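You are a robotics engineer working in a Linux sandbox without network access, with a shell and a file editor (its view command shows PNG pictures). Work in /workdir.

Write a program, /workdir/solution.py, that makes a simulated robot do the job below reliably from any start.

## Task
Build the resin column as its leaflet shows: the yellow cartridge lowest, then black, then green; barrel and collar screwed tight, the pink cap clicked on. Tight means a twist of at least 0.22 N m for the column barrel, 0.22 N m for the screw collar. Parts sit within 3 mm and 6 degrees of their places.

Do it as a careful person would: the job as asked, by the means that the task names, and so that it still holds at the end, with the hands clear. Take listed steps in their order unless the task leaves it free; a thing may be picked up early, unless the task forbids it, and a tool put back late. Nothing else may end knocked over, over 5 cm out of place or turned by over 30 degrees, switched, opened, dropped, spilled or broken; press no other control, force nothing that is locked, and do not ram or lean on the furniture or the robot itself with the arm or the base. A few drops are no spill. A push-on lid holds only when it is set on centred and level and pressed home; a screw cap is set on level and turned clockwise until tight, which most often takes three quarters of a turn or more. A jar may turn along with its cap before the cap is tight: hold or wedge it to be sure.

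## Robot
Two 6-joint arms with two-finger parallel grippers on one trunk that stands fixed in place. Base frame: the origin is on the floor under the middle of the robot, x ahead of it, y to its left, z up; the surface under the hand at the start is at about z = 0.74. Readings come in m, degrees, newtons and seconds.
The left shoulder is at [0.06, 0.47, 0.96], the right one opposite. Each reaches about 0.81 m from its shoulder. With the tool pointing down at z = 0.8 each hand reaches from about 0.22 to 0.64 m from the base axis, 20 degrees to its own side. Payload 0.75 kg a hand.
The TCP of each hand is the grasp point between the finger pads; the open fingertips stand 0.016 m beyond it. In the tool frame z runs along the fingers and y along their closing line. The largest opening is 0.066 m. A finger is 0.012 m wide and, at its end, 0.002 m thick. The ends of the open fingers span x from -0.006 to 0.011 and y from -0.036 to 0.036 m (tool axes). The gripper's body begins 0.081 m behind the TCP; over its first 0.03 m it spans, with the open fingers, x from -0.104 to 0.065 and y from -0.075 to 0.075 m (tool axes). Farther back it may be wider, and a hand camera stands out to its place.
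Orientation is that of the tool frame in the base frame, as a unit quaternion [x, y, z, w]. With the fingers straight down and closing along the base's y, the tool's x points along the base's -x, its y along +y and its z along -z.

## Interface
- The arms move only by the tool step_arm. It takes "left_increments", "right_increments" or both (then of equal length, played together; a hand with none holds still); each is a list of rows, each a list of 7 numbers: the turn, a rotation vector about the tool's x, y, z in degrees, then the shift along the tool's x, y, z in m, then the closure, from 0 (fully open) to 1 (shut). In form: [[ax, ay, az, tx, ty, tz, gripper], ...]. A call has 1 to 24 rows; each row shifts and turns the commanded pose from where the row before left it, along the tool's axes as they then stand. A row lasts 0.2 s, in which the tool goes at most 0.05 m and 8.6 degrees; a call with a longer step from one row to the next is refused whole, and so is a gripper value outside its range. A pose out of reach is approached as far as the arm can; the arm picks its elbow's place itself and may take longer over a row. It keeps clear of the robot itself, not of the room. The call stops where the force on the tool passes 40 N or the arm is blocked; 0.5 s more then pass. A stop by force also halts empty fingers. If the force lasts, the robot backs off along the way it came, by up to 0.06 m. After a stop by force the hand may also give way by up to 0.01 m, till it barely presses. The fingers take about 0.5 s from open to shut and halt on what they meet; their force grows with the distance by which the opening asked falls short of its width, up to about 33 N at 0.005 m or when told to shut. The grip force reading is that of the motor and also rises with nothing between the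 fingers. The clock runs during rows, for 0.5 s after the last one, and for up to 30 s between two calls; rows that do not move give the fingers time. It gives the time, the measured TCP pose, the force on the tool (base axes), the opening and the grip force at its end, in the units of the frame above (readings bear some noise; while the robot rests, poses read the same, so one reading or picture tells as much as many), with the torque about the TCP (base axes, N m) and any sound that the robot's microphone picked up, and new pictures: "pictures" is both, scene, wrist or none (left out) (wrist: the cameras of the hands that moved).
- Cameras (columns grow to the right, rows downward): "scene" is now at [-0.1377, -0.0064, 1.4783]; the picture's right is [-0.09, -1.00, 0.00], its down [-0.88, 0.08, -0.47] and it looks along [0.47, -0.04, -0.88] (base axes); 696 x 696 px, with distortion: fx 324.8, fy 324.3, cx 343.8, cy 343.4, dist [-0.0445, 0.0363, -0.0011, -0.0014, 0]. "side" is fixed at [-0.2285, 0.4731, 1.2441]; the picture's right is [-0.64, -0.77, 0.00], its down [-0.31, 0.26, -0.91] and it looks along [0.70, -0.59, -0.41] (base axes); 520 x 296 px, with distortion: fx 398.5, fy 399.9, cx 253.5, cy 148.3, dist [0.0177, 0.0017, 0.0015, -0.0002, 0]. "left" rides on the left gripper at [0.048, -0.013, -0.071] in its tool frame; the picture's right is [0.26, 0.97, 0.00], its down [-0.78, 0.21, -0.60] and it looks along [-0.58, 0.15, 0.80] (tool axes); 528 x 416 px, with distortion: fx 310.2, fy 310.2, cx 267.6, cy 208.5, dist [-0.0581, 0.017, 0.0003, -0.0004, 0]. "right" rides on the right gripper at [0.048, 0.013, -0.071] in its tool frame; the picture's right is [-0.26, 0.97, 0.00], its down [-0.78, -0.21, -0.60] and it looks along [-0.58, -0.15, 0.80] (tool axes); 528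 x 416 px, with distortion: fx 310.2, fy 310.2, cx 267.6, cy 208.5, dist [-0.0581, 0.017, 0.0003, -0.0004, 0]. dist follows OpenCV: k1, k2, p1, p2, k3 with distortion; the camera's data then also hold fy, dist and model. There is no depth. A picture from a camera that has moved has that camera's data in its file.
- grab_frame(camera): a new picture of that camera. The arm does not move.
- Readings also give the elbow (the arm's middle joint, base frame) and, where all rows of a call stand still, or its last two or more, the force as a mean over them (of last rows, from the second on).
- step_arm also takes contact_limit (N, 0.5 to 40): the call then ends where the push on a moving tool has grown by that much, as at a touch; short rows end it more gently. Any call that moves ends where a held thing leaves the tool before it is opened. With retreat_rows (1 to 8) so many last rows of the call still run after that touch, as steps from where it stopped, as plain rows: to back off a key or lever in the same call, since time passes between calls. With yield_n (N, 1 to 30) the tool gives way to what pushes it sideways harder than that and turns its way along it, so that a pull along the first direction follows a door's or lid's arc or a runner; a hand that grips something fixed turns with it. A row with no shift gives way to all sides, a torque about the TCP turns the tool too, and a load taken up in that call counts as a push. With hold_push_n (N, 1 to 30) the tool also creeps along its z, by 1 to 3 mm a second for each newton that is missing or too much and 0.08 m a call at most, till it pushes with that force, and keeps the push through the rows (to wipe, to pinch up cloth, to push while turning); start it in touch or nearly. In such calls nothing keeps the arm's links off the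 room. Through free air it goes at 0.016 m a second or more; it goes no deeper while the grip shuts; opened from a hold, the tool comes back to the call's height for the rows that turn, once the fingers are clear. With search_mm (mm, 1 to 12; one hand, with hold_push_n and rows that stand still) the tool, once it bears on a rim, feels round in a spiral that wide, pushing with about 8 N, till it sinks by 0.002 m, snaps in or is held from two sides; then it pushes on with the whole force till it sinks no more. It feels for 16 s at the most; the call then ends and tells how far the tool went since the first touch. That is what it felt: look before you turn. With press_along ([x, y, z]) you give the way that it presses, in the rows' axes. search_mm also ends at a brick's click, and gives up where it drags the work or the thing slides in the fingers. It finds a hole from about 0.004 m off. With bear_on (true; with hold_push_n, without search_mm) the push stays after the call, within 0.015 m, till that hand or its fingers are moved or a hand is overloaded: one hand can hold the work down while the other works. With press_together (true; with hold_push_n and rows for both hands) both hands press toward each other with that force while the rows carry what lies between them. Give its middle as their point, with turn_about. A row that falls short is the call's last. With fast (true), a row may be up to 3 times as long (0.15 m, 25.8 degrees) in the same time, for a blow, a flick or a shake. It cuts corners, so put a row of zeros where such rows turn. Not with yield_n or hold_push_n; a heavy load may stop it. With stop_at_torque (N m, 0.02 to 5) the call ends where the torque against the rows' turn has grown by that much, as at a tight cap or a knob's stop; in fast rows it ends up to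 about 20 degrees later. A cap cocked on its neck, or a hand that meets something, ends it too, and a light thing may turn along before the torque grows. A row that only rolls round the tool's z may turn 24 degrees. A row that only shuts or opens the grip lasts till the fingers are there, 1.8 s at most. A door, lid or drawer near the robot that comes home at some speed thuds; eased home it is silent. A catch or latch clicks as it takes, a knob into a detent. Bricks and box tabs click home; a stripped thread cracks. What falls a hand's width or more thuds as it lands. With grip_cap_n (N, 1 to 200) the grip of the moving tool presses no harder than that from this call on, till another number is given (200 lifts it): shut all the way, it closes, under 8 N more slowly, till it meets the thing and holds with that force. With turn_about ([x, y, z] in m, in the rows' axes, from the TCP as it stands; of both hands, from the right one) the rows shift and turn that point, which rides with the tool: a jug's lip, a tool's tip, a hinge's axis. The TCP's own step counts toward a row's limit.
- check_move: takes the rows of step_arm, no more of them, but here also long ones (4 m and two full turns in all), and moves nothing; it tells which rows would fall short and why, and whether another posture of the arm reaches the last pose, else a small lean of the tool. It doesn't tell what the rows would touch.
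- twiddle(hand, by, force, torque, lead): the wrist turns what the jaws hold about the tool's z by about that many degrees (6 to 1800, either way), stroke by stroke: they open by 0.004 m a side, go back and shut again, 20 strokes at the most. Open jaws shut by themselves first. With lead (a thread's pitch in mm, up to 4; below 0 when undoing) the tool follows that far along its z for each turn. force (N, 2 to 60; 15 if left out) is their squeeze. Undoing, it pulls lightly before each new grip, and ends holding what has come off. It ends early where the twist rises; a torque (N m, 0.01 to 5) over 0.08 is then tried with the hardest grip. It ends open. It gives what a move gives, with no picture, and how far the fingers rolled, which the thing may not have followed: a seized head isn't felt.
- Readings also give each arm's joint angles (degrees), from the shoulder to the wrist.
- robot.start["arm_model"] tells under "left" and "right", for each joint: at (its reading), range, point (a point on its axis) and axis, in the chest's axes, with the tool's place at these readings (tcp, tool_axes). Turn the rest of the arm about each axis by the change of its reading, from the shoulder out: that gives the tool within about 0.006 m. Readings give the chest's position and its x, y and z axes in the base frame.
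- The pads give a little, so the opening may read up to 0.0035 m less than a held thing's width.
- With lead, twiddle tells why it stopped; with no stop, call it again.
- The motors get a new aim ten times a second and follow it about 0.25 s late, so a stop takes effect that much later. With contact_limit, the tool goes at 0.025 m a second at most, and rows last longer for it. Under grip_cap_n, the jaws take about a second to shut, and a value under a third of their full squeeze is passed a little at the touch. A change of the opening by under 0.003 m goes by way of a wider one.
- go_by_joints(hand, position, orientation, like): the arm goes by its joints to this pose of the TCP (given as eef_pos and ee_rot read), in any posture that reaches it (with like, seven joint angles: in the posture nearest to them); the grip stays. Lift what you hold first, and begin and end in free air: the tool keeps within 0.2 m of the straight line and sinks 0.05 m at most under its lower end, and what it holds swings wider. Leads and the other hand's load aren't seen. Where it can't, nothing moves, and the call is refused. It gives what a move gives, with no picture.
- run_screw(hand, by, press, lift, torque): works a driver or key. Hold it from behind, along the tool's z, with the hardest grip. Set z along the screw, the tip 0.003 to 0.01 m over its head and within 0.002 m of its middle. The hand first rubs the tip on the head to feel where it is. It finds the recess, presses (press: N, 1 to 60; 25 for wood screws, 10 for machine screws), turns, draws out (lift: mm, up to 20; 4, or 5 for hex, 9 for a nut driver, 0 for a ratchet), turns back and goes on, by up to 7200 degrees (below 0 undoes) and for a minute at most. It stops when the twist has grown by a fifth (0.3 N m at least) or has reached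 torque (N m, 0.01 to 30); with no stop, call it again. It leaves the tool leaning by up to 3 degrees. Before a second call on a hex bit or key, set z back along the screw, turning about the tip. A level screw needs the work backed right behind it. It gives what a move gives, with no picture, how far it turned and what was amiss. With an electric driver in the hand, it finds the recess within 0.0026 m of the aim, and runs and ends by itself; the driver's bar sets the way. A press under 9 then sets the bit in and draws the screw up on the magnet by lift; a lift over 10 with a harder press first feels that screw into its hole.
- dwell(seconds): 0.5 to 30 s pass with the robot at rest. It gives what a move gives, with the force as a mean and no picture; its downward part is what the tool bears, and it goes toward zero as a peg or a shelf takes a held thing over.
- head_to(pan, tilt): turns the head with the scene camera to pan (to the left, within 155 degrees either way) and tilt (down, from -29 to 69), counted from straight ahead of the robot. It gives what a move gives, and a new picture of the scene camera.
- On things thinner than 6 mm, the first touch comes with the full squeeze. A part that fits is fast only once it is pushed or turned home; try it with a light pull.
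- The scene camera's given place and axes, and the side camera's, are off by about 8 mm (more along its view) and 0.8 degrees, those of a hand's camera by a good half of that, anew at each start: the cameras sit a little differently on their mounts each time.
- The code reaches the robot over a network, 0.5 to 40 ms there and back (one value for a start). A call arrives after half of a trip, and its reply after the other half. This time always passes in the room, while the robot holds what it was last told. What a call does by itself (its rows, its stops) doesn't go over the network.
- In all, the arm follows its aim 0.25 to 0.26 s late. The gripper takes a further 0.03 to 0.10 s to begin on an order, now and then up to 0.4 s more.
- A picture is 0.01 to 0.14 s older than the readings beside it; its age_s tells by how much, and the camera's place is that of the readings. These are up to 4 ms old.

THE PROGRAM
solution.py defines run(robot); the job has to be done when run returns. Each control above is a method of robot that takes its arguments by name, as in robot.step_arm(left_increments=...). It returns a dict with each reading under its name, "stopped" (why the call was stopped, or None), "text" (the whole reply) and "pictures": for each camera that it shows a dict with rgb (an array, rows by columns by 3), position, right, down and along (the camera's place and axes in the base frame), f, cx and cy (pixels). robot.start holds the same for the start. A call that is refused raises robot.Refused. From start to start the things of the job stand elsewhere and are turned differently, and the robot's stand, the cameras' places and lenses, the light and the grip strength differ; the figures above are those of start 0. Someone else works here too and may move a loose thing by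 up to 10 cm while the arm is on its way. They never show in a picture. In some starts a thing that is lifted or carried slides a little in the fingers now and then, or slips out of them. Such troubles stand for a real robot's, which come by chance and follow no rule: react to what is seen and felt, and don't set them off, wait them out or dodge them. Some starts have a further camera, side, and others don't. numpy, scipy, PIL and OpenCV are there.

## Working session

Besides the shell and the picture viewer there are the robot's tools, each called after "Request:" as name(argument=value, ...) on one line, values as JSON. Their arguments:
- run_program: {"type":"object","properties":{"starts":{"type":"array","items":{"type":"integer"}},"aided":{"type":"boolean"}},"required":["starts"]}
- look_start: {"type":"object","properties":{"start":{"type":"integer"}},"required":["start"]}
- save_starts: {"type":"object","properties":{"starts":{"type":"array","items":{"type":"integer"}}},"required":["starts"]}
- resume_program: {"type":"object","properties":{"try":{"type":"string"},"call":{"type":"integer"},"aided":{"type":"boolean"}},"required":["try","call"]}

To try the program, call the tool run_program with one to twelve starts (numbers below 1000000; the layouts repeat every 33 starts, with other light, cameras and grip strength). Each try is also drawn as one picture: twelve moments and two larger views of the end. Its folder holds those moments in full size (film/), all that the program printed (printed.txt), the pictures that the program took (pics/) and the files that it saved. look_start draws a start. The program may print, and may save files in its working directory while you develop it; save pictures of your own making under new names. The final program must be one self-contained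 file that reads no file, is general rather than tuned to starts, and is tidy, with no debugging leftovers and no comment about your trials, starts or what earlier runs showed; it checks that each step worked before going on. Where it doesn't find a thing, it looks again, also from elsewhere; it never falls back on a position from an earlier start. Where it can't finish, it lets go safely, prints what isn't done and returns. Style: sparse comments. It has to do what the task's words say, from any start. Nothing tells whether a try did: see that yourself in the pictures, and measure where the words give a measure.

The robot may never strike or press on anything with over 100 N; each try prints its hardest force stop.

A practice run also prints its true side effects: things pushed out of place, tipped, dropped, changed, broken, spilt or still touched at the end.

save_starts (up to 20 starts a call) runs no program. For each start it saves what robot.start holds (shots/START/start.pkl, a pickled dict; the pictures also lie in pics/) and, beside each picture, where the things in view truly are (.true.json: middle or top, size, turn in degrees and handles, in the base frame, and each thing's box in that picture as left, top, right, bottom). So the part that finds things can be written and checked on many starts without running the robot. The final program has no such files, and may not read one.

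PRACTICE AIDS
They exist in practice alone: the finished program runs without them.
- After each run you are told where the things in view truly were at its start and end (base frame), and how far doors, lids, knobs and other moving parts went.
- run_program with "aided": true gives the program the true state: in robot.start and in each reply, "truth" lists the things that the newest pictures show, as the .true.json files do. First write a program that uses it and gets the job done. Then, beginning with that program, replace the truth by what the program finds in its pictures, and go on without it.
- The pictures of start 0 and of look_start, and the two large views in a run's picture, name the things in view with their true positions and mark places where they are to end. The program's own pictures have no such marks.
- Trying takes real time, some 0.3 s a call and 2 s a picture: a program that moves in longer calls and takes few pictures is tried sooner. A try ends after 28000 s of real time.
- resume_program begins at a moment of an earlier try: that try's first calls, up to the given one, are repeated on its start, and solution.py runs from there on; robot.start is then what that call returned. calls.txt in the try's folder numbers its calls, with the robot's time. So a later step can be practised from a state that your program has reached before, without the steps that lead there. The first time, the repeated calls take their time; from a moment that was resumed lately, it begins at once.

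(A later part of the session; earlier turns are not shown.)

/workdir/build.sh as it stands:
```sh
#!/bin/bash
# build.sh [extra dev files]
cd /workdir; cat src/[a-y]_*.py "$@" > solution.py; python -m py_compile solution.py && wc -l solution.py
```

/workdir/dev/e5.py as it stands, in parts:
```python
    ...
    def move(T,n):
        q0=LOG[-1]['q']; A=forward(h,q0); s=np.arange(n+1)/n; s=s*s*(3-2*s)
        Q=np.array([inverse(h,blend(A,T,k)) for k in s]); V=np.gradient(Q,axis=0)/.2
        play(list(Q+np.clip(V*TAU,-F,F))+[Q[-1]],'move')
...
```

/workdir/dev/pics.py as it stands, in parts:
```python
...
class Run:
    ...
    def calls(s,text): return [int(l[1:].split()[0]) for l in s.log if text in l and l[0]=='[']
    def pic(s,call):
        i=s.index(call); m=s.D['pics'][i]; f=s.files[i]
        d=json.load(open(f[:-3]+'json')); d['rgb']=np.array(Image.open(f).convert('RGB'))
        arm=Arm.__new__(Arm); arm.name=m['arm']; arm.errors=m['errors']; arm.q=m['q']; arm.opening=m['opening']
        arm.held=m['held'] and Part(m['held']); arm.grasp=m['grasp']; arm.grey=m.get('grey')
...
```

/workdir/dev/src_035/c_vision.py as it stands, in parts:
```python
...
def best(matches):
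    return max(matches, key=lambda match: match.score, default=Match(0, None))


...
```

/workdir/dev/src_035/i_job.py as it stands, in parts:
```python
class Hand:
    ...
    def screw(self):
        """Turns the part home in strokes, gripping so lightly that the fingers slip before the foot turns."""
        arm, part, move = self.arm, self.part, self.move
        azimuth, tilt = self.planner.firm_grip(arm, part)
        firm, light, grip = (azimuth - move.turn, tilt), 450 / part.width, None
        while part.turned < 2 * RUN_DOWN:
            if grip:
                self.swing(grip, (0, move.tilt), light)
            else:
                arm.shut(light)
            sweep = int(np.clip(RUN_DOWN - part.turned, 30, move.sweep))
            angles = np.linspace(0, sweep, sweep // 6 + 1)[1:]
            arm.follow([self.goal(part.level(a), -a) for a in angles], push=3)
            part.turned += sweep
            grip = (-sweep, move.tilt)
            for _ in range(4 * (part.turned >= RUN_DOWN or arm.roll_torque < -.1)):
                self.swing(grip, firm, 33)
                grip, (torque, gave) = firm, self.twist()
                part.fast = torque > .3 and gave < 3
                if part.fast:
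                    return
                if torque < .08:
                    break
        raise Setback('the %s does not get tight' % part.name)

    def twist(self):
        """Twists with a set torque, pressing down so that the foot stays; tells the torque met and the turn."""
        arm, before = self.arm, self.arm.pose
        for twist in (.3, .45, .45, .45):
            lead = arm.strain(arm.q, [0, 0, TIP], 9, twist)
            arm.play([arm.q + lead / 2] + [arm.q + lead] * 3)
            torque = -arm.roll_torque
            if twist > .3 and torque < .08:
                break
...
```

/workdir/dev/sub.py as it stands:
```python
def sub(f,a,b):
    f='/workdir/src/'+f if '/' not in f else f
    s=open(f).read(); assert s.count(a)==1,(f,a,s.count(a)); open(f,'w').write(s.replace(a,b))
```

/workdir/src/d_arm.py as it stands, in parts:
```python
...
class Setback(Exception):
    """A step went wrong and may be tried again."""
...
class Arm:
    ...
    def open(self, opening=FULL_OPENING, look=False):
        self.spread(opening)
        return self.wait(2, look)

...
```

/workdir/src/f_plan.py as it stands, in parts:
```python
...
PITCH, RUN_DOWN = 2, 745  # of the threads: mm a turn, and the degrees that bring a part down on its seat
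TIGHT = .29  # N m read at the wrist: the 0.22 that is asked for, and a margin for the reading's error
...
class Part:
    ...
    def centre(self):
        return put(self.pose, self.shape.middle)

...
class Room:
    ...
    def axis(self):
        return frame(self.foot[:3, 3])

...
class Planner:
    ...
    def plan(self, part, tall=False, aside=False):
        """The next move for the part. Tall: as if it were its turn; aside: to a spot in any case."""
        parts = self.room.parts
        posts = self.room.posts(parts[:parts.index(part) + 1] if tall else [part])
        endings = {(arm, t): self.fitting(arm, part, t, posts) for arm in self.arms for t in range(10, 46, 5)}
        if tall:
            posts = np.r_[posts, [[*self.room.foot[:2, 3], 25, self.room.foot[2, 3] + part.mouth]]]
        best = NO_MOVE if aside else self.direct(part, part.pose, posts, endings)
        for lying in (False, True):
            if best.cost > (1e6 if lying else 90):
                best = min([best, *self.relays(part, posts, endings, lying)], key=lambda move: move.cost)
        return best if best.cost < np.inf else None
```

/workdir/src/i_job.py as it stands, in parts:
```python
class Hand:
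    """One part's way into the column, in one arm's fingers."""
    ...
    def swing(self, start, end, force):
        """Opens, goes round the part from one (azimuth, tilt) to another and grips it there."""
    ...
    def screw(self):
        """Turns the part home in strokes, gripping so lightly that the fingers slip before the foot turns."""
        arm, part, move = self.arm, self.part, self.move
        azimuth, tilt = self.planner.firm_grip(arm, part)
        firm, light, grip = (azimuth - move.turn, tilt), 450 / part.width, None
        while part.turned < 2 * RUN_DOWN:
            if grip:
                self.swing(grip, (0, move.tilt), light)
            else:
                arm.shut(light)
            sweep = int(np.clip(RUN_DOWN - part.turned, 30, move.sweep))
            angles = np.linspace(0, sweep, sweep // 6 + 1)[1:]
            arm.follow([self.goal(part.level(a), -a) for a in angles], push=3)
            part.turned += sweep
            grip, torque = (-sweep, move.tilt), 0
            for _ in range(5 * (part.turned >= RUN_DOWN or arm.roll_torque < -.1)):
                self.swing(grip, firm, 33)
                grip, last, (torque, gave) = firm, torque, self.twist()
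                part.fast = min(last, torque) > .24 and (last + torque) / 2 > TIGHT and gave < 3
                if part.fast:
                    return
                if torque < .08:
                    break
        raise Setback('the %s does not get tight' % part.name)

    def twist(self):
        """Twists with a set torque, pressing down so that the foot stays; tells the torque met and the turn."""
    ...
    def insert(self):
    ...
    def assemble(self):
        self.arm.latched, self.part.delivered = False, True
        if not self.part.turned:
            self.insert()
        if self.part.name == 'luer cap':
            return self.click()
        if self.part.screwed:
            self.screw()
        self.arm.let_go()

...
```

Request:
run_program(starts=[229,232], aided=true)

```text
start 229: the program ran to its end; ended at 1020 s after 424 calls; force stops 0; side effects: none; picture: runs/040_start229/film.png
truly, at the start (base frame, m): large frit middle [0.42, 0.085, 0.761], turned -90.0 degrees; seal ring middle [0.42, -0.146, 0.76], turned -90.0 degrees; resin cartridge middle [0.331, 0.05, 0.755], turned 49.0 degrees; carbon cartridge middle [0.338, -0.026, 0.755], turned 56.0 degrees; guard cartridge middle [0.357, 0.124, 0.764], turned 108.0 degrees; small frit middle [0.42, 0.17, 0.761], turned -90.0 degrees; column head middle [0.407, -0.013, 0.77], turned 144.0 degrees; column barrel middle [0.561, -0.15, 0.801], turned -64.0 degrees; screw collar middle [0.583, 0.103, 0.759], turned -5.0 degrees; luer cap middle [0.46, -0.206, 0.756], turned 77.0 degrees; blue scrub top middle [0.52, 0.435, 0.758]; column kit board middle [0.49, -0.03, 0.75], turned -90.0 degrees; column foot middle [0.52, -0.03, 0.778], turned -90.0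 degrees
truly, at the end (base frame, m): large frit middle [0.518, -0.03, 0.796], turned -87.0 degrees; seal ring middle [0.518, -0.03, 0.8], turned -137.0 degrees; resin cartridge middle [0.518, -0.029, 0.816], turned 62.0 degrees; carbon cartridge middle [0.518, -0.029, 0.846], turned 82.0 degrees; guard cartridge middle [0.518, -0.029, 0.876], turned 147.0 degrees; small frit middle [0.518, -0.029, 0.893], turned -4.0 degrees; column head middle [0.518, -0.029, 0.918], turned 101.0 degrees; column barrel middle [0.518, -0.029, 0.854], turned -34.0 degrees; screw collar middle [0.518, -0.029, 0.905], turned -55.0 degrees; luer cap middle [0.518, -0.029, 0.939], turned 31.0 degrees; folded scrub top middle [0.509, -0.474, 0.769], turned -89.0 degrees; blue scrub top middle [0.52, 0.435, 0.758]; folded scrub top middle [0.526, -0.469, 0.749], turned -91.0 degrees
the green cartridge is not where it was
stopped in row 15 (left hand): the held thing left the tool; the commanded pose is now the measured one
the green cartridge has moved
The column is built.

start 232: the program ran to its end; ended at 1078 s after 433 calls; force stops 0; side effects: none; picture: runs/040_start232/film.png
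truly, at the start (base frame, m): large frit middle [0.37, 0.135, 0.761], turned -90.0 degrees; seal ring middle [0.37, -0.095, 0.76], turned -90.0 degrees; resin cartridge middle [0.365, 0.004, 0.764], turned 154.0 degrees; carbon cartridge middle [0.318, 0.199, 0.764], turned -129.0 degrees; guard cartridge middle [0.29, -0.138, 0.759], turned 25.0 degrees; small frit middle [0.37, 0.22, 0.761], turned -90.0 degrees; column head middle [0.44, 0.22, 0.77], turned -90.0 degrees; column barrel middle [0.528, 0.18, 0.802], turned -134.0 degrees; screw collar middle [0.506, -0.166, 0.758], turned 71.0 degrees; luer cap middle [0.508, -0.088, 0.756], turned 75.0 degrees; column foot middle [0.47, 0.02, 0.778], turned -90.0 degrees; column kit board middle [0.44, 0.02, 0.75], turned -90.0 degrees
truly, at the end (base frame, m): large frit middle [0.468, 0.022, 0.796], turned -137.0 degrees; seal ring middle [0.468, 0.022, 0.8], turned -78.0 degrees; resin cartridge middle [0.468, 0.022, 0.816], turned 166.0 degrees; carbon cartridge middle [0.468, 0.022, 0.846], turned 143.0 degrees; guard cartridge middle [0.468, 0.022, 0.876], turned 79.0 degrees; small frit middle [0.468, 0.022, 0.893], turned -171.0 degrees; column head middle [0.468, 0.022, 0.918], turned -155.0 degrees; column barrel middle [0.468, 0.023, 0.854], turned -126.0 degrees; screw collar middle [0.468, 0.022, 0.905], turned 72.0 degrees; luer cap middle [0.468, 0.022, 0.939], turned 51.0 degrees; folded scrub top middle [0.459, -0.424, 0.769], turned -89.0 degrees; blue scrub top middle [0.47, 0.485, 0.758]; folded scrub top middle [0.476, -0.419, 0.749], turned -91.0 degrees
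The column is built.
```

```bash
cd /workdir && ./build.sh && md5sum solution.py && cp -r runs/040_* data/ && for s in 229 232; do echo == $s; grep -E "\] (firm|result \[|column |let go|SETBACK|PLAN)" data/040_start$s/log.txt | sed -E 's/ t0 z\[[^]]*\]//' | cut -c1-130; done
```

```text
1728 solution.py
108dd36e9aab2c1b874ee2aef4d89858  solution.py
== 229
[43 175] PLAN large frit  right cost 28 tilt 30 az 45 turn 44 sweep 0 none
[59 216] let go large frit
[62 222] column [-0.25 -0.03 -0.43  0.    0.01 -1.13] [518.55 -23.13 745.31] T[520, -30, 778] y-90.0 @62
[62 222] PLAN seal ring  right cost 35 tilt 25 az 90 turn 44 sweep 0 none
[78 253] let go seal ring
[81 259] column [-0.09 -0.14  0.13 -0.    0.   -0.46] [518.55 -23.13 745.31] T[520, -30, 778] y-90.0 @81
[81 259] PLAN column barrel  right cost 82 tilt 30 az 30 turn 84 sweep 80 none
[101 293] firm 44.26 20
[142 410] result [0.3  1.88] False
[149 420] result [0.32 1.1 ] False
[149 420] let go column barrel
[152 425] column [-0.51  0.02  0.04 -0.01  0.01  0.15] [518.55 -23.13 745.31] T[519, -29, 778] y-90.0 @152
[152 425] PLAN yellow cartridge  right cost 19 tilt 30 az 30 turn 44 sweep 0 none
[167 455] let go yellow cartridge
[170 461] column [-0.65  0.56  0.19  0.03  0.03 -0.56] [518.55 -23.13 745.31] T[519, -29, 778] y-90.0 @170
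[170 461] PLAN black cartridge  right cost 23 tilt 30 az 15 turn 44 sweep 0 none
[190 498] let go black cartridge
[193 503] column [-0.78 -0.07  0.06  0.    0.03  0.08] [518.55 -23.13 745.31] T[519, -29, 778] y-90.0 @193
[193 503] PLAN green cartridge  right cost 11 tilt 30 az 60 turn 44 sweep 0 none
[194 507] SETBACK the green cartridge is not where it was
[195 510] column [-0.14  0.45  0.08  0.02  0.03 -0.1 ] [518.55 -23.13 745.31] T[519, -29, 778] y-90.0 @195
[201 539] PLAN green cartridge  left cost 71 tilt -90 az -180 turn -180 sweep 0 [515.6 111.5 761.3] tilt 90.0
[209 560] SETBACK stopped in row 15 (left hand): the held thing left the tool; the commanded pose is now the measured one
[209 560] let go green cartridge
[212 567] column [-0.93  1.57  0.16 -0.   -0.01 -0.08] [518.55 -23.13 745.31] T[519, -29, 777] y-90.0 @212
[217 591] PLAN green cartridge  left cost 90 tilt 45 az 0 turn -67 sweep 0 none
[219 611] SETBACK the green cartridge has moved
[221 621] column [-0.51  1.72  0.06 -0.   -0.03 -0.24] [518.55 -23.13 745.31] T[519, -29, 777] y-90.0 @221
[221 621] PLAN green cartridge  left cost 89 tilt 45 az 0 turn -67 sweep 0 none
[242 670] let go green cartridge
[245 676] column [ 0.45  0.78 -0.02  0.01 -0.04 -0.43] [518.55 -23.13 745.31] T[520, -29, 778] y-90.0 @245
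[245 676] PLAN small frit  left cost 57 tilt 35 az -135 turn -47 sweep 0 none
[267 715] let go small frit
[270 720] column [ 0.    0.    0.33  0.   -0.    0.  ] [517.51 -21.37 745.31] T[519, -29, 778] y-90.0 @270
[270 720] PLAN column head  right cost 19 tilt 30 az 90 turn 44 sweep 0 none
[296 766] let go column head
[299 771] column [ 0.    0.    0.04 -0.02 -0.02  0.  ] [518.53 -23.3  745.31] T[519, -29, 778] y-90.0 @299
[299 771] PLAN screw collar  left cost 131 tilt 35 az 0 turn -17 sweep 60 none
[323 816] firm -47.09 30
[389 955] result [0.31 0.98] False
[396 965] result [0.33 0.62] False
[396 965] let go screw collar
[399 970] column [ 0.    0.    0.29  0.01 -0.04  0.  ] [516.82 -21.66 745.31] T[518, -29, 777] y-91.0 @399
[399 970] PLAN luer cap  right cost 31 tilt 30 az 90 turn 44 sweep 0 none
[420 1011] let go luer cap
[423 1016] column [-0.65 -1.32 -0.17 -0.01  0.01 -1.59] [516.82 -21.66 745.31] T[518, -29, 777] y-91.0 @423
== 232
[54 231] PLAN large frit  left cost 28 tilt 15 az 0 turn -48 sweep 0 none
[72 271] let go large frit
[75 276] column [-0.16  0.15  0.13  0.02  0.01  0.39] [468.64  22.44 748.33] T[470, 20, 778] y-90.0 @75
[75 276] PLAN seal ring  left cost 23 tilt 25 az -60 turn -48 sweep 0 none
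[93 309] let go seal ring
[96 314] column [ 0.08 -0.11  0.06  0.02  0.01  0.48] [468.64  22.44 748.33] T[470, 20, 778] y-90.0 @96
[96 314] PLAN column barrel  left cost 63 tilt 25 az -30 turn 2 sweep 100 none
[112 346] firm -47.6 10
[150 453] result [0.37 2.75] False
[157 462] result [0.39 1.12] False
[157 462] let go column barrel
[160 468] column [0.   0.   0.01 0.01 0.01 0.  ] [466.37  24.75 748.33] T[468, 22, 777] y-90.0 @160
[160 468] PLAN yellow cartridge  left cost 9 tilt 20 az -60 turn -48 sweep 0 none
[173 494] let go yellow cartridge
[176 500] column [ 0.32 -0.25  0.13 -0.01  0.01  0.3 ] [466.37  24.75 748.33] T[468, 22, 777] y-90.0 @176
[191 574] PLAN black cartridge  left cost 20 tilt 20 az 30 turn -48 sweep 0 none
[214 619] let go black cartridge
[217 624] column [ 0.34  0.15 -0.06 -0.   -0.    0.28] [466.37  24.75 748.33] T[468, 22, 777] y-90.0 @217
[226 665] PLAN green cartridge  left cost 18 tilt 30 az -105 turn -48 sweep 0 none
[251 716] let go green cartridge
[254 721] column [ 0.4   0.23 -0.18 -0.01 -0.01  0.32] [466.37  24.75 748.33] T[468, 22, 777] y-90.0 @254
[254 721] PLAN small frit  left cost 36 tilt 20 az 30 turn -48 sweep 0 none
[269 751] let go small frit
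[272 756] column [ 0.53 -0.17 -0.23 -0.01 -0.02  0.47] [466.37  24.75 748.33] T[468, 22, 777] y-90.0 @272
[272 756] PLAN column head  left cost 17 tilt 20 az 15 turn -48 sweep 0 none
[289 789] let go column head
[292 794] column [ 0.35  0.31  0.09  0.   -0.01  0.42] [466.37  24.75 748.33] T[468, 22, 778] y-90.0 @292
[292 794] PLAN screw collar  right cost 101 tilt 30 az 75 turn 91 sweep 80 none
[317 841] firm 50.6 20
[361 961] result [0.34 2.3 ] False
[368 971] result [0.31 3.4 ] False
[375 981] result [0.26 3.64] False
[382 991] result [0.23 2.94] False
[389 1001] result [0.23 2.8 ] False
[401 1021] result [0.29 2.03] False
[410 1033] result [0.34 1.74] False
[410 1033] let go screw collar
[413 1038] column [ 0.64  0.   -0.04  0.05 -0.   -0.09] [466.37  24.75 748.33] T[468, 23, 778] y-90.0 @413
[413 1038] PLAN luer cap  right cost 26 tilt 30 az 75 turn 51 sweep 0 none
[429 1068] let go luer cap
[432 1074] column [ 0.75 -0.25  0.14 -0.    0.02 -0.99] [466.37  24.75 748.33] T[468, 23, 778] y-90.0 @432
```

```bash
cd /workdir && ls runs/039_start232/pics | grep png | sed 's/.png//' | tr '\n' ' ' | cut -c1-900; echo; python - <<'E'
L=[l.split() for l in open('/workdir/runs/039_start232/calls.txt')]
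t=[float(l[1]) for l in L]
print(' '.join('%d:%.1f'%(i+1,t[i]-t[i-1]) for i in range(100,320)))
E
sed -n '/firm 50.6/,/let go screw collar/p' data/040_start232/log.txt | grep -E "stroke|result|shut 33" | tail -22 | cut -c1-150
```

```text
000_left 000_right 000_scene 000_side 006_scene 007_right 008_right 009_right 011_right 012_right 016_right 017_right 019_right 022_right 023_right 025_right 026_right 028_right 031_left 032_left 033_left 035_left 036_left 040_left 041_left 043_left 046_left 047_left 049_left 050_left 052_left 055_right 056_right 058_right 063_left 064_left 066_left 069_left 070_left 071_left 074_left 075_left 076_left 077_left 079_left 083_left 084_left 086_left 091_left 094_left 095_left 097_left 101_left 102_left 103_left 108_left 111_left 112_left 114_left 117_left 118_left 119_left 132_left 139_left 333_left 334_left 335_left 359_left 360_left 361_left 367_left 368_left 369_left 377_left 378_left 379_left 385_left 386_left 387_left 391_left 394_left 395_left 399_left 400_left 406_left 408_right 409_right 410_right 412_right 413_right 417_left 418_left 421_left 422_left 423_left 425_left 427_left 432

101:1.1 102:1.2 103:1.1 104:0.8 105:1.6 106:1.2 107:1.1 108:1.2 109:1.1 110:0.8 111:1.1 112:4.3 113:5.4 114:1.3 115:1.9 116:4.6 117:5.4 118:1.3 119:1.9 120:4.4 121:5.3 122:1.4 123:1.9 124:5.3 125:5.3 126:1.4 127:1.9 128:4.9 129:5.4 130:1.4 131:1.7 132:4.4 133:5.5 134:1.4 135:1.9 136:4.3 137:5.4 138:1.4 139:1.9 140:2.5 141:2.5 142:1.1 143:1.4 144:1.3 145:1.3 146:1.4 147:1.3 148:1.0 149:1.9 150:1.2 151:1.2 152:1.7 153:1.3 154:1.3 155:1.4 156:1.3 157:1.0 158:1.9 159:1.1 160:1.2 161:1.1 162:1.4 163:1.3 164:1.3 165:1.4 166:0.9 167:2.0 168:1.2 169:1.2 170:1.1 171:1.1 172:1.2 173:1.1 174:1.2 175:1.1 176:1.2 177:1.1 178:1.6 179:1.4 180:1.3 181:1.4 182:1.3 183:0.9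 184:2.0 185:1.1 186:1.4 187:1.1 188:1.1 189:1.4 190:1.3 191:1.4 192:1.3 193:1.0 194:4.2 195:1.9 196:2.7 197:2.9 198:1.2 199:1.3 200:1.3 201:1.4 202:1.3 203:1.1 204:1.9 205:1.7 206:1.3 207:1.3 208:1.4 209:1.3 210:1.0 211:1.9 212:1.2 213:1.1 214:1.3 215:1.4 216:1.3 217:1.4 218:1.1 219:2.0 220:1.1 221:1.1 222:1.2 223:1.3 224:1.4 225:1.3 226:1.3 227:1.0 228:1.9 229:1.1 230:1.4 231:1.3 232:1.4 233:1.3 234:1.0 235:4.1 236:1.9 237:2.2 238:2.9 239:1.2 240:1.1 241:1.2 242:1.3 243:1.3 244:1.1 245:1.2 246:1.1 247:1.1 248:1.4 249:1.6 250:1.4 251:1.3 252:1.3 253:1.4 254:1.1 255:2.0 256:1.1 257:1.2 258:1.2 259:1.2 260:1.1 261:1.1 262:1.2 263:1.2 264:1.4 265:1.1 266:1.7 267:1.3 268:1.4 269:1.3 270:1.3 271:1.0 272:1.9 273:1.2 274:1.1 275:1.2 276:1.1 277:1.1 278:1.4 279:1.1 280:1.2 281:1.1 282:1.2 283:1.1 284:1.3 285:1.4 286:1.3 287:1.0 288:4.1 289:2.7 290:1.2 291:1.9 292:3.8 293:3.6 294:2.3 295:2.2 296:2.0 297:0.9 298:2.2 299:2.9 300:1.2 301:1.1 302:1.2 303:1.3 304:1.3 305:1.4 306:1.3 307:1.0 308:1.9 309:1.1 310:1.4 311:1.3 312:1.4 313:1.3 314:0.9 315:1.2 316:2.0 317:2.4 318:2.8 319:1.8 320:2.2
[350 947] stroke 750 [ -0.4    0.02 145.07  -0.3    0.42] F[0.4, -1.6, 0.6] M[0.12, -0.01, 0.17] roll -0.13 open 50.4 next 33
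[356 955] shut 33 [-0.5   0.4   0.09] open 49.9
[361 961] result [0.34 2.3 ] False
[361 961] stroke 750 [ -1.19   0.31 146.01   0.67  -0.26] F[6.4, 8.0, 2.7] M[-0.22, -0.08, -0.07] roll 0.00 open 49.8 next 33
[363 965] shut 33 [-0.4  -0.21 -0.51] open 50.0
[368 971] result [0.31 3.4 ] False
[368 971] stroke 750 [ -1.19  -0.58 145.19   0.92  -0.44] F[0.9, 0.7, 0.8] M[-0.14, -0.2, -0.04] roll -0.04 open 49.8 next 33
[370 974] shut 33 [-0.41  0.5   0.41] open 50.0
[375 981] result [0.26 3.64] False
[375 981] stroke 750 [ -1.27   0.37 145.72   0.72  -1.08] F[2.7, 3.5, 0.1] M[-0.35, -0.12, -0.14] roll 0.03 open 49.5 next 33
[377 985] shut 33 [0.1 0.1 0.2] open 50.2
[382 991] result [0.23 2.94] False
[382 991] stroke 750 [ -0.64  -0.03 146.19   0.84  -0.55] F[-4.9, -5.8, 0.3] M[0.17, -0.1, 0.03] roll -0.02 open 50.0 next 33
[384 995] shut 33 [-0.68 -0.1  -0.01] open 50.4
[389 1001] result [0.23 2.8 ] False
[389 1001] stroke 750 [ -0.87  -0.27 146.09   0.88  -0.36] F[-6.1, -7.5, 0.3] M[0.08, -0.26, -0.03] roll -0.02 open 50.0 next 9.0
[392 1008] stroke 780 [ -0.94   0.47 142.51  -0.26   0.46] F[1.1, 2.1, 0.6] M[0.21, -0.01, 0.19] roll -0.12 open 50.1 next 33
[396 1015] shut 33 [ 0.49 -0.4   0.  ] open 49.9
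[401 1021] result [0.29 2.03] False
[401 1021] stroke 780 [  0.37  -0.73 146.01   0.32  -0.36] F[-7.8, -8.0, -2.0] M[0.26, -0.12, 0.01] roll 0.01 open 49.9 next 33
[405 1026] shut 33 [-0.89 -0.41 -0.32] open 50.2
[410 1033] result [0.34 1.74] False
```

```bash
cd /workdir && cat > dev/probe.py <<'E'
import numpy as np
from scipy.spatial.transform import Rotation
def run(robot):
    s = robot.start
    for h in ('left', 'right'):
        R = Rotation.from_quat(s[h + '_ee_rot']).as_matrix()
        print(h, s[h + '_eef_pos'], 'F', s[h + '_force'], 'M', s[h + '_wrist_torque'], 'roll %.2f' % (R[:, 2] @ s[h + '_wrist_torque']), 'open', s[h + '_opening'], 'x', R[:, 0].round(2), 'z', R[:, 2].round(2))
    for cam in ('scene', 'left'):
        r = robot.grab_frame(camera=cam)
        print([(t['name'], t['centre'], t['yaw'], t['tilt']) for t in r['truth'] if t['name'] in ('column foot', 'column barrel', 'column kit board', 'screw collar')])
E
cp dev/probe.py solution.py
```

```text
(no output)
```

Request:
resume_program(try="039_start232", call=165, aided=true)

```text
start 232: the program ran to its end; ended at 480 s after 2 calls; force stops 0; side effects: rc barrel is still touched; picture: runs/041_start232/film.png
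truly, at the start (base frame, m): large frit middle [0.37, 0.135, 0.761], turned -90.0 degrees; seal ring middle [0.37, -0.095, 0.76], turned -90.0 degrees; resin cartridge middle [0.365, 0.004, 0.764], turned 154.0 degrees; carbon cartridge middle [0.318, 0.199, 0.764], turned -129.0 degrees; guard cartridge middle [0.29, -0.138, 0.759], turned 25.0 degrees; small frit middle [0.37, 0.22, 0.761], turned -90.0 degrees; column head middle [0.44, 0.22, 0.77], turned -90.0 degrees; column barrel middle [0.528, 0.18, 0.802], turned -134.0 degrees; screw collar middle [0.506, -0.166, 0.758], turned 71.0 degrees; luer cap middle [0.508, -0.088, 0.756], turned 75.0 degrees; column foot middle [0.47, 0.02, 0.778], turned -90.0 degrees; column kit board middle [0.44, 0.02, 0.75], turned -90.0 degrees
truly, at the end (base frame, m): large frit middle [0.467, 0.022, 0.796], turned -91.0 degrees; seal ring middle [0.467, 0.022, 0.8], turned -78.0 degrees; resin cartridge middle [0.363, 0.006, 0.764], turned 155.0 degrees; carbon cartridge middle [0.314, 0.199, 0.764], turned -128.0 degrees; guard cartridge middle [0.286, -0.138, 0.759], turned 27.0 degrees; small frit middle [0.366, 0.22, 0.761], turned -89.0 degrees; column head middle [0.436, 0.221, 0.77], turned -90.0 degrees; column barrel middle [0.468, 0.022, 0.854], turned -108.0 degrees; screw collar middle [0.505, -0.163, 0.758], turned 71.0 degrees; luer cap middle [0.507, -0.085, 0.756], turned 75.0 degrees; column foot middle [0.468, 0.022, 0.778], turned -90.0 degrees; column kit board middle [0.438, 0.022, 0.75], turned -90.0 degrees; resin column leaflet middle [0.737, 0.01, 0.873], turned -96.0 degrees; folded scrub top middle [0.459, -0.424, 0.769], turned -89.0 degrees; folded scrub top middle [0.476, -0.419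, 0.749], turned -91.0 degrees
left [0.469, 0.0159, 0.92] F [-1.6, 1.0, 7.6] M [-0.03, -0.07, 0.3] roll -0.29 open 0.0382 x [-0.6   0.78 -0.19] z [ 0.11 -0.16 -0.98]
right [0.3291, -0.3999, 1.0327] F [0.2, -0.5, -0.7] M [0.01, -0.03, -0.02] roll 0.02 open 0.0662 x [-0.95 -0.25 -0.17] z [ 0.16  0.06 -0.99]
[('column barrel', [0.468, 0.022, 0.854], -108.0, 0), ('screw collar', [0.505, -0.163, 0.758], 71.0, 0), ('column foot', [0.468, 0.022, 0.778], -90.0, 0), ('column kit board', [0.438, 0.022, 0.75], -90.0, 0)]
[('column barrel', [0.468, 0.022, 0.854], -108.0, 0), ('screw collar', [0.505, -0.163, 0.758], 71.0, 0), ('column foot', [0.468, 0.022, 0.778], -90.0, 0), ('column kit board', [0.438, 0.022, 0.75], -90.0, 0)]
```

Request:
resume_program(try="039_start232", call=233, aided=true)

```text
start 232: the program ran to its end; ended at 576 s after 2 calls; force stops 0; side effects: rc barrel is still touched; picture: runs/042_start232/film.png
truly, at the start (base frame, m): large frit middle [0.37, 0.135, 0.761], turned -90.0 degrees; seal ring middle [0.37, -0.095, 0.76], turned -90.0 degrees; resin cartridge middle [0.365, 0.004, 0.764], turned 154.0 degrees; carbon cartridge middle [0.318, 0.199, 0.764], turned -129.0 degrees; guard cartridge middle [0.29, -0.138, 0.759], turned 25.0 degrees; small frit middle [0.37, 0.22, 0.761], turned -90.0 degrees; column head middle [0.44, 0.22, 0.77], turned -90.0 degrees; column barrel middle [0.528, 0.18, 0.802], turned -134.0 degrees; screw collar middle [0.506, -0.166, 0.758], turned 71.0 degrees; luer cap middle [0.508, -0.088, 0.756], turned 75.0 degrees; column foot middle [0.47, 0.02, 0.778], turned -90.0 degrees; column kit board middle [0.44, 0.02, 0.75], turned -90.0 degrees
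truly, at the end (base frame, m): large frit middle [0.465, 0.023, 0.796], turned -91.0 degrees; seal ring middle [0.465, 0.023, 0.8], turned -78.0 degrees; resin cartridge middle [0.361, 0.006, 0.763], turned 155.0 degrees; carbon cartridge middle [0.311, 0.199, 0.764], turned -128.0 degrees; guard cartridge middle [0.288, -0.139, 0.755], turned 18.0 degrees; small frit middle [0.362, 0.219, 0.761], turned -89.0 degrees; column head middle [0.432, 0.222, 0.77], turned -89.0 degrees; column barrel middle [0.465, 0.023, 0.854], turned -111.0 degrees; screw collar middle [0.505, -0.161, 0.758], turned 72.0 degrees; luer cap middle [0.506, -0.083, 0.756], turned 76.0 degrees; column foot middle [0.465, 0.024, 0.778], turned -90.0 degrees; column kit board middle [0.436, 0.024, 0.75], turned -89.0 degrees; resin column leaflet middle [0.737, 0.01, 0.873], turned -96.0 degrees; folded scrub top middle [0.459, -0.424, 0.769], turned -89.0 degrees; folded scrub top middle [0.476, -0.419, 0.749], turned -91.0 degrees
left [0.4682, 0.0152, 0.9167] F [2.7, -3.5, 9.1] M [0.12, 0.16, 0.2] roll -0.21 open 0.0382 x [-0.6   0.78 -0.19] z [ 0.1  -0.17 -0.98]
right [0.3291, -0.3999, 1.0327] F [0.2, -0.5, -0.7] M [0.01, -0.03, -0.02] roll 0.02 open 0.0662 x [-0.95 -0.25 -0.17] z [ 0.16  0.06 -0.99]
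[('column barrel', [0.465, 0.023, 0.854], -111.0, 0), ('screw collar', [0.505, -0.161, 0.758], 72.0, 0), ('column foot', [0.465, 0.024, 0.778], -90.0, 0), ('column kit board', [0.436, 0.024, 0.75], -89.0, 0)]
[('column barrel', [0.465, 0.023, 0.854], -111.0, 0), ('screw collar', [0.505, -0.161, 0.758], 72.0, 0), ('column foot', [0.465, 0.024, 0.778], -90.0, 0), ('column kit board', [0.436, 0.024, 0.75], -89.0, 0)]
```

```bash
cd /workdir && ./build.sh && md5sum solution.py
```

```text
1728 solution.py
108dd36e9aab2c1b874ee2aef4d89858  solution.py
```

```bash
cd /workdir && cp -r src dev/src_036 && python - <<'E'
exec(open('/workdir/dev/sub.py').read())
sub('i_job.py', """            grip, torque = (-sweep, move.tilt), 0
            for _ in range(5 * (part.turned >= RUN_DOWN or arm.roll_torque < -.1)):
                self.swing(grip, firm, 33)
                grip, last, (torque, gave) = firm, torque, self.twist()
                part.fast = min(last, torque) > .24 and (last + torque) / 2 > TIGHT and gave < 3
                if part.fast:
                    return
                if torque < .08:
                    break
        raise Setback('the %s does not get tight' % part.name)
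""", """            grip = (-sweep, move.tilt)
            if part.turned >= RUN_DOWN or arm.roll_torque < -.1:
                part.fast, grip = self.tighten(grip, firm), firm
                if part.fast:
                    return
        raise Setback('the %s does not get tight' % part.name)

    def tighten(self, grip, firm):
        \"\"\"Twists the part tight; False if it still runs free. The board may creep, so more grips need a new look.\"\"\"
        for start in (grip, firm, firm):
            self.swing(start, firm, 33)
            first, _ = self.twist()
            if first < .08:
                return False
            second, gave = self.twist()
            if (first + second) / 2 > TIGHT and gave < 3:
                return True
        raise Setback('the %s is not tight yet' % self.part.name)
""")
sub('i_job.py', """        if not self.part.turned:
            self.insert()
""", """        if self.part.turned:
            self.axis[:2, 3] = self.part.centre[:2]
        else:
            self.insert()
""")
sub('f_plan.py', "            if best.cost > (1e6 if lying else 90):", "            if best.cost > (1e6 if lying else 90) and not part.turned:")
E
cat > dev/relook.py <<'E'


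_tighten = Hand.tighten
def tighten_twice(self, grip, firm):
    if not hasattr(self.part, 'relooked'):
        self.swing(grip, firm, 33)
        if self.twist()[0] < .08:
            return False
        self.part.relooked = True
        raise Setback('forced relook')
    return _tighten(self, grip, firm)
Hand.tighten = tighten_twice
E
./build.sh dev/dbg.py dev/relook.py; awk 'length>120{print FILENAME":"FNR": "length}' src/*.py
```

```text
1881 solution.py
```

Request:
run_program(starts=[229,232,224,218], aided=true)

```text
start 229: the program ran to its end; ended at 980 s after 436 calls; force stops 0; side effects: none; picture: runs/043_start229/film.png
truly, at the start (base frame, m): large frit middle [0.42, 0.085, 0.761], turned -90.0 degrees; seal ring middle [0.42, -0.146, 0.76], turned -90.0 degrees; resin cartridge middle [0.331, 0.05, 0.755], turned 49.0 degrees; carbon cartridge middle [0.338, -0.026, 0.755], turned 56.0 degrees; guard cartridge middle [0.357, 0.124, 0.764], turned 108.0 degrees; small frit middle [0.42, 0.17, 0.761], turned -90.0 degrees; column head middle [0.407, -0.013, 0.77], turned 144.0 degrees; column barrel middle [0.561, -0.15, 0.801], turned -64.0 degrees; screw collar middle [0.583, 0.103, 0.759], turned -5.0 degrees; luer cap middle [0.46, -0.206, 0.756], turned 77.0 degrees; blue scrub top middle [0.52, 0.435, 0.758]; column kit board middle [0.49, -0.03, 0.75], turned -90.0 degrees; column foot middle [0.52, -0.03, 0.778], turned -90.0 degrees
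truly, at the end (base frame, m): large frit middle [0.518, -0.031, 0.797], turned -96.0 degrees; seal ring middle [0.517, -0.031, 0.8], turned -141.0 degrees; resin cartridge middle [0.518, -0.031, 0.817], turned 60.0 degrees; carbon cartridge middle [0.518, -0.031, 0.847], turned 90.0 degrees; guard cartridge middle [0.518, -0.031, 0.877], turned 87.0 degrees; small frit middle [0.518, -0.031, 0.894], turned 1.0 degrees; column head middle [0.518, -0.032, 0.919], turned 88.0 degrees; column barrel middle [0.518, -0.031, 0.855], turned -28.0 degrees; screw collar middle [0.518, -0.031, 0.905], turned -58.0 degrees; luer cap middle [0.518, -0.032, 0.94], turned 26.0 degrees; folded scrub top middle [0.509, -0.474, 0.769], turned -89.0 degrees; blue scrub top middle [0.52, 0.435, 0.758]; folded scrub top middle [0.526, -0.469, 0.749], turned -91.0 degrees
forced relook
forced relook
The column is built.

start 232: the program ran to its end; ended at 1081 s after 432 calls; force stops 0; side effects: none; picture: runs/043_start232/film.png
truly, at the start (base frame, m): large frit middle [0.37, 0.135, 0.761], turned -90.0 degrees; seal ring middle [0.37, -0.095, 0.76], turned -90.0 degrees; resin cartridge middle [0.365, 0.004, 0.764], turned 154.0 degrees; carbon cartridge middle [0.318, 0.199, 0.764], turned -129.0 degrees; guard cartridge middle [0.29, -0.138, 0.759], turned 25.0 degrees; small frit middle [0.37, 0.22, 0.761], turned -90.0 degrees; column head middle [0.44, 0.22, 0.77], turned -90.0 degrees; column barrel middle [0.528, 0.18, 0.802], turned -134.0 degrees; screw collar middle [0.506, -0.166, 0.758], turned 71.0 degrees; luer cap middle [0.508, -0.088, 0.756], turned 75.0 degrees; column foot middle [0.47, 0.02, 0.778], turned -90.0 degrees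; column kit board middle [0.44, 0.02, 0.75], turned -90.0 degrees
truly, at the end (base frame, m): large frit middle [0.458, 0.016, 0.796], turned -149.0 degrees; seal ring middle [0.458, 0.016, 0.8], turned -90.0 degrees; resin cartridge middle [0.458, 0.016, 0.816], turned 163.0 degrees; carbon cartridge middle [0.458, 0.016, 0.846], turned 151.0 degrees; guard cartridge middle [0.458, 0.016, 0.876], turned 82.0 degrees; small frit middle [0.458, 0.016, 0.893], turned -178.0 degrees; column head middle [0.458, 0.016, 0.918], turned -160.0 degrees; column barrel middle [0.458, 0.017, 0.854], turned -137.0 degrees; screw collar middle [0.458, 0.016, 0.905], turned 69.0 degrees; luer cap middle [0.458, 0.016, 0.939], turned 51.0 degrees; folded scrub top middle [0.459, -0.424, 0.769], turned -89.0 degrees; blue scrub top middle [0.47, 0.485, 0.758]; folded scrub top middle [0.476, -0.419, 0.749], turned -91.0 degrees
forced relook
forced relook
The column is built.

start 224: the program ran to its end; ended at 1157 s after 557 calls; force stops 0; side effects: none; picture: runs/043_start224/film.png
truly, at the start (base frame, m): large frit middle [0.47, 0.135, 0.761], turned -90.0 degrees; seal ring middle [0.47, -0.095, 0.76], turned -90.0 degrees; resin cartridge middle [0.517, -0.179, 0.763], turned 28.0 degrees; carbon cartridge middle [0.583, 0.112, 0.764], turned -73.0 degrees; guard cartridge middle [0.452, -0.195, 0.763], turned 41.0 degrees; small frit middle [0.47, 0.22, 0.761], turned -90.0 degrees; column head middle [0.54, 0.22, 0.77], turned -90.0 degrees; column barrel middle [0.65, 0.163, 0.802], turned 179.0 degrees; screw collar middle [0.639, -0.129, 0.758], turned -85.0 degrees; luer cap middle [0.49, 0.088, 0.757], turned -76.0 degrees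; folded scrub top middle [0.559, -0.424, 0.769], turned -89.0 degrees; column kit board middle [0.54, 0.02, 0.75], turned -90.0 degrees; column foot middle [0.57, 0.02, 0.778], turned -90.0 degrees; folded scrub top middle [0.576, -0.419, 0.749], turned -91.0 degrees; gold sample pot middle [0.585, 0.82, 0.748], turned -90.0 degrees; brown mailer right inner wall middle [0.501, 0.922, 0.741], turned to 0.0 degrees (shut 90.0, open 0.0)
truly, at the end (base frame, m): large frit middle [0.557, 0.019, 0.797], turned -47.0 degrees; seal ring middle [0.557, 0.019, 0.8], turned -85.0 degrees; resin cartridge middle [0.557, 0.019, 0.816], turned 76.0 degrees; carbon cartridge middle [0.557, 0.019, 0.846], turned -106.0 degrees; guard cartridge middle [0.557, 0.019, 0.876], turned 152.0 degrees; small frit middle [0.557, 0.018, 0.893], turned 159.0 degrees; column head middle [0.557, 0.018, 0.918], turned 158.0 degrees; column barrel middle [0.558, 0.019, 0.854], turned 159.0 degrees; screw collar middle [0.558, 0.019, 0.905], turned -63.0 degrees; luer cap middle [0.557, 0.018, 0.94], turned -147.0 degrees; folded scrub top middle [0.559, -0.424, 0.769], turned -89.0 degrees; folded scrub top middle [0.576, -0.419, 0.749], turned -91.0 degrees; blue scrub top middle [0.57, 0.485, 0.758]
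truly, parts that move: brown mailer right inner wall turns from 90 (shut) to 0 (open) degrees: 0 at the start, 0 to 0 on the way, 0 at the end; brown mailer right wall top turns from 90 (shut) to 0 (open) degrees: 0 at the start, 0 to 0 on the way, 0 at the end; brown mailer right front ear turns from 90 (shut) to 0 (open) degrees: -0 at the start, -0 to -0 on the way, -0 at the end
forced relook
forced relook
the screw collar is not tight yet
the column is not where it was
the column is not where it was
the column is not where it was
The column is built.

start 218: the program ran to its end; ended at 1160 s after 496 calls; force stops 0; side effects: none; picture: runs/043_start218/film.png
truly, at the start (base frame, m): large frit middle [0.37, 0.085, 0.76], turned -90.0 degrees; seal ring middle [0.37, -0.145, 0.76], turned -90.0 degrees; resin cartridge middle [0.511, -0.168, 0.763], turned -130.0 degrees; carbon cartridge middle [0.507, 0.097, 0.764], turned -153.0 degrees; guard cartridge middle [0.336, -0.073, 0.763], turned -84.0 degrees; small frit middle [0.37, 0.17, 0.761], turned -90.0 degrees; column head middle [0.288, 0.134, 0.761], turned -106.0 degrees; column barrel middle [0.334, 0.014, 0.801], turned 33.0 degrees; screw collar middle [0.415, -0.228, 0.758], turned -69.0 degrees; luer cap middle [0.597, -0.008, 0.746], turned -90.0 degrees; column foot middle [0.47, -0.03, 0.777], turned -90.0 degrees; column kit board middle [0.44, -0.03, 0.749], turned -90.0 degrees; folded scrub top middle [0.459, -0.474, 0.769], turned -89.0 degrees; folded scrub top middle [0.476, -0.469, 0.749], turned -91.0 degrees; blue scrub top middle [0.47, 0.435, 0.758]
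truly, at the end (base frame, m): large frit middle [0.471, -0.029, 0.796], turned -36.0 degrees; seal ring middle [0.471, -0.029, 0.8], turned -90.0 degrees; resin cartridge middle [0.472, -0.029, 0.816], turned -114.0 degrees; carbon cartridge middle [0.471, -0.029, 0.846], turned -132.0 degrees; guard cartridge middle [0.471, -0.029, 0.876], turned -134.0 degrees; small frit middle [0.471, -0.03, 0.893], turned -22.0 degrees; column head middle [0.471, -0.029, 0.918], turned -156.0 degrees; column barrel middle [0.471, -0.029, 0.854], turned 42.0 degrees; screw collar middle [0.471, -0.029, 0.905], turned -114.0 degrees; luer cap middle [0.471, -0.029, 0.939], turned -31.0 degrees; blue scrub top middle [0.471, 0.435, 0.758]; folded scrub top middle [0.459, -0.474, 0.769], turned -89.0 degrees; folded scrub top middle [0.476, -0.469, 0.749], turned -91.0 degrees
the luer cap is not where it was
forced relook
forced relook
the hand does not get to the luer cap
The column is built.
```

```bash
cd /workdir && cp dev/solution_036.py solution.py && cp -r runs/043_* data/ && for s in 229 232 224 218; do echo == $s; grep -E "\] (firm|result \[|let go (screw|column barrel)|SETBACK|PLAN (screw|column barrel))" data/043_start$s/log.txt | sed -E 's/^\[([0-9]+) [0-9]+\]/\1/; s/ (False|True|none)$//; s/result //' | cut -c1-80 | tr '\n' '|'; echo; done
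```

```text
== 229
94 PLAN column barrel  right cost 81 tilt 30 az 30 turn 84 sweep 80|137 firm 44.19 20|179 [0.33 2.19]|179 SETBACK forced relook|179 let go column barrel|182 PLAN column barrel  right cost 80 tilt 35 az 45 turn 84 sweep 80|187 firm 44.19 20|196 [0.27 2.09]|201 [0.32 0.97]|201 let go column barrel|305 PLAN screw collar  left cost 132 tilt 35 az 0 turn -17 sweep 60|327 firm -47.15 30|389 [0.34 0.8 ]|389 SETBACK forced relook|389 let go screw collar|392 PLAN screw collar  right cost 97 tilt 35 az 45 turn 85 sweep 80|397 firm 44.65 20|406 [0.37 0.91]|411 [0.3 0.6]|411 let go screw collar|
== 232
93 PLAN column barrel  left cost 63 tilt 25 az -30 turn 2 sweep 100|122 firm -47.54 10|164 [0.32 2.32]|164 SETBACK forced relook|164 let go column barrel|167 PLAN column barrel  left cost 58 tilt 25 az -45 turn 2 sweep 100|172 firm -48.34 10|183 [0.38 2.06]|188 [0.33 1.29]|188 let go column barrel|313 PLAN screw collar  right cost 93 tilt 30 az 75 turn 91 sweep 80|345 firm 50.8 20|383 [0.3  2.78]|383 SETBACK forced relook|383 let go screw collar|386 PLAN screw collar  left cost 73 tilt 30 az -45 turn 2 sweep 100|392 firm -48.34 10|401 [0.34 2.68]|406 [0.35 1.29]|406 let go screw collar|
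== 224
90 PLAN column barrel  left cost 128 tilt 40 az -30 turn -11 sweep 60|121 firm -41.24 35|182 [0.26 0.71]|182 SETBACK forced relook|182 let go column barrel|185 PLAN column barrel  left cost 120 tilt 40 az -45 turn -11 sweep 60|198 firm -41.31 30|210 [0.31 0.74]|215 [0.3  0.49]|215 let go column barrel|326 PLAN screw collar  right cost 182 tilt 45 az 0 turn 64 sweep 40|353 firm 43.82 40|430 [0.33 0.65]|430 SETBACK forced relook|430 let go screw collar|433 PLAN screw collar  left cost 138 tilt 40 az -45 turn -11 sweep 60|439 firm -41.31 30|449 [0.23 1.45]|454 [0.33 0.78]|462 [0.3  1.12]|467 [0.25 0.72]|474 [0.28 0.95]|479 [0.28 0.78]|479 SETBACK the screw collar is not tight yet|479 let go screw collar|487 SETBACK the column is not where it was|493 SETBACK the column is not where it was|499 SETBACK the column is not where it was|504 PLAN screw collar  left cost 132 tilt 40 az -45 turn -12 sweep 60|517 firm -41.9 30|526 [0.35 0.63]|531 [0.3 0.9]|531 let go screw collar|
== 218
105 SETBACK the luer cap is not where it was|110 PLAN column barrel  right cost 63 tilt 25 az 60 turn 97 sweep 100|124 firm 47.01 15|166 [0.26 3.9 ]|166 SETBACK forced relook|166 let go column barrel|169 PLAN column barrel  right cost 59 tilt 30 az 45 turn 97 sweep 100|174 firm 47.01 15|185 [0.25 2.9 ]|190 [0.33 2.27]|190 let go column barrel|294 PLAN screw collar  right cost 78 tilt 30 az 120 turn 97 sweep 100|327 firm 47.01 15|366 [0.28 3.25]|366 SETBACK forced relook|366 let go screw collar|369 PLAN screw collar  right cost 73 tilt 30 az 45 turn 97 sweep 100|373 firm 47.01 15|384 [0.26 2.5 ]|389 [0.17 3.58]|399 [0.29 1.41]|404 [0.29 1.61]|411 [0.33 1.38]|416 [0.31 1.24]|416 let go screw collar|433 SETBACK the hand does not get to the luer cap|
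```

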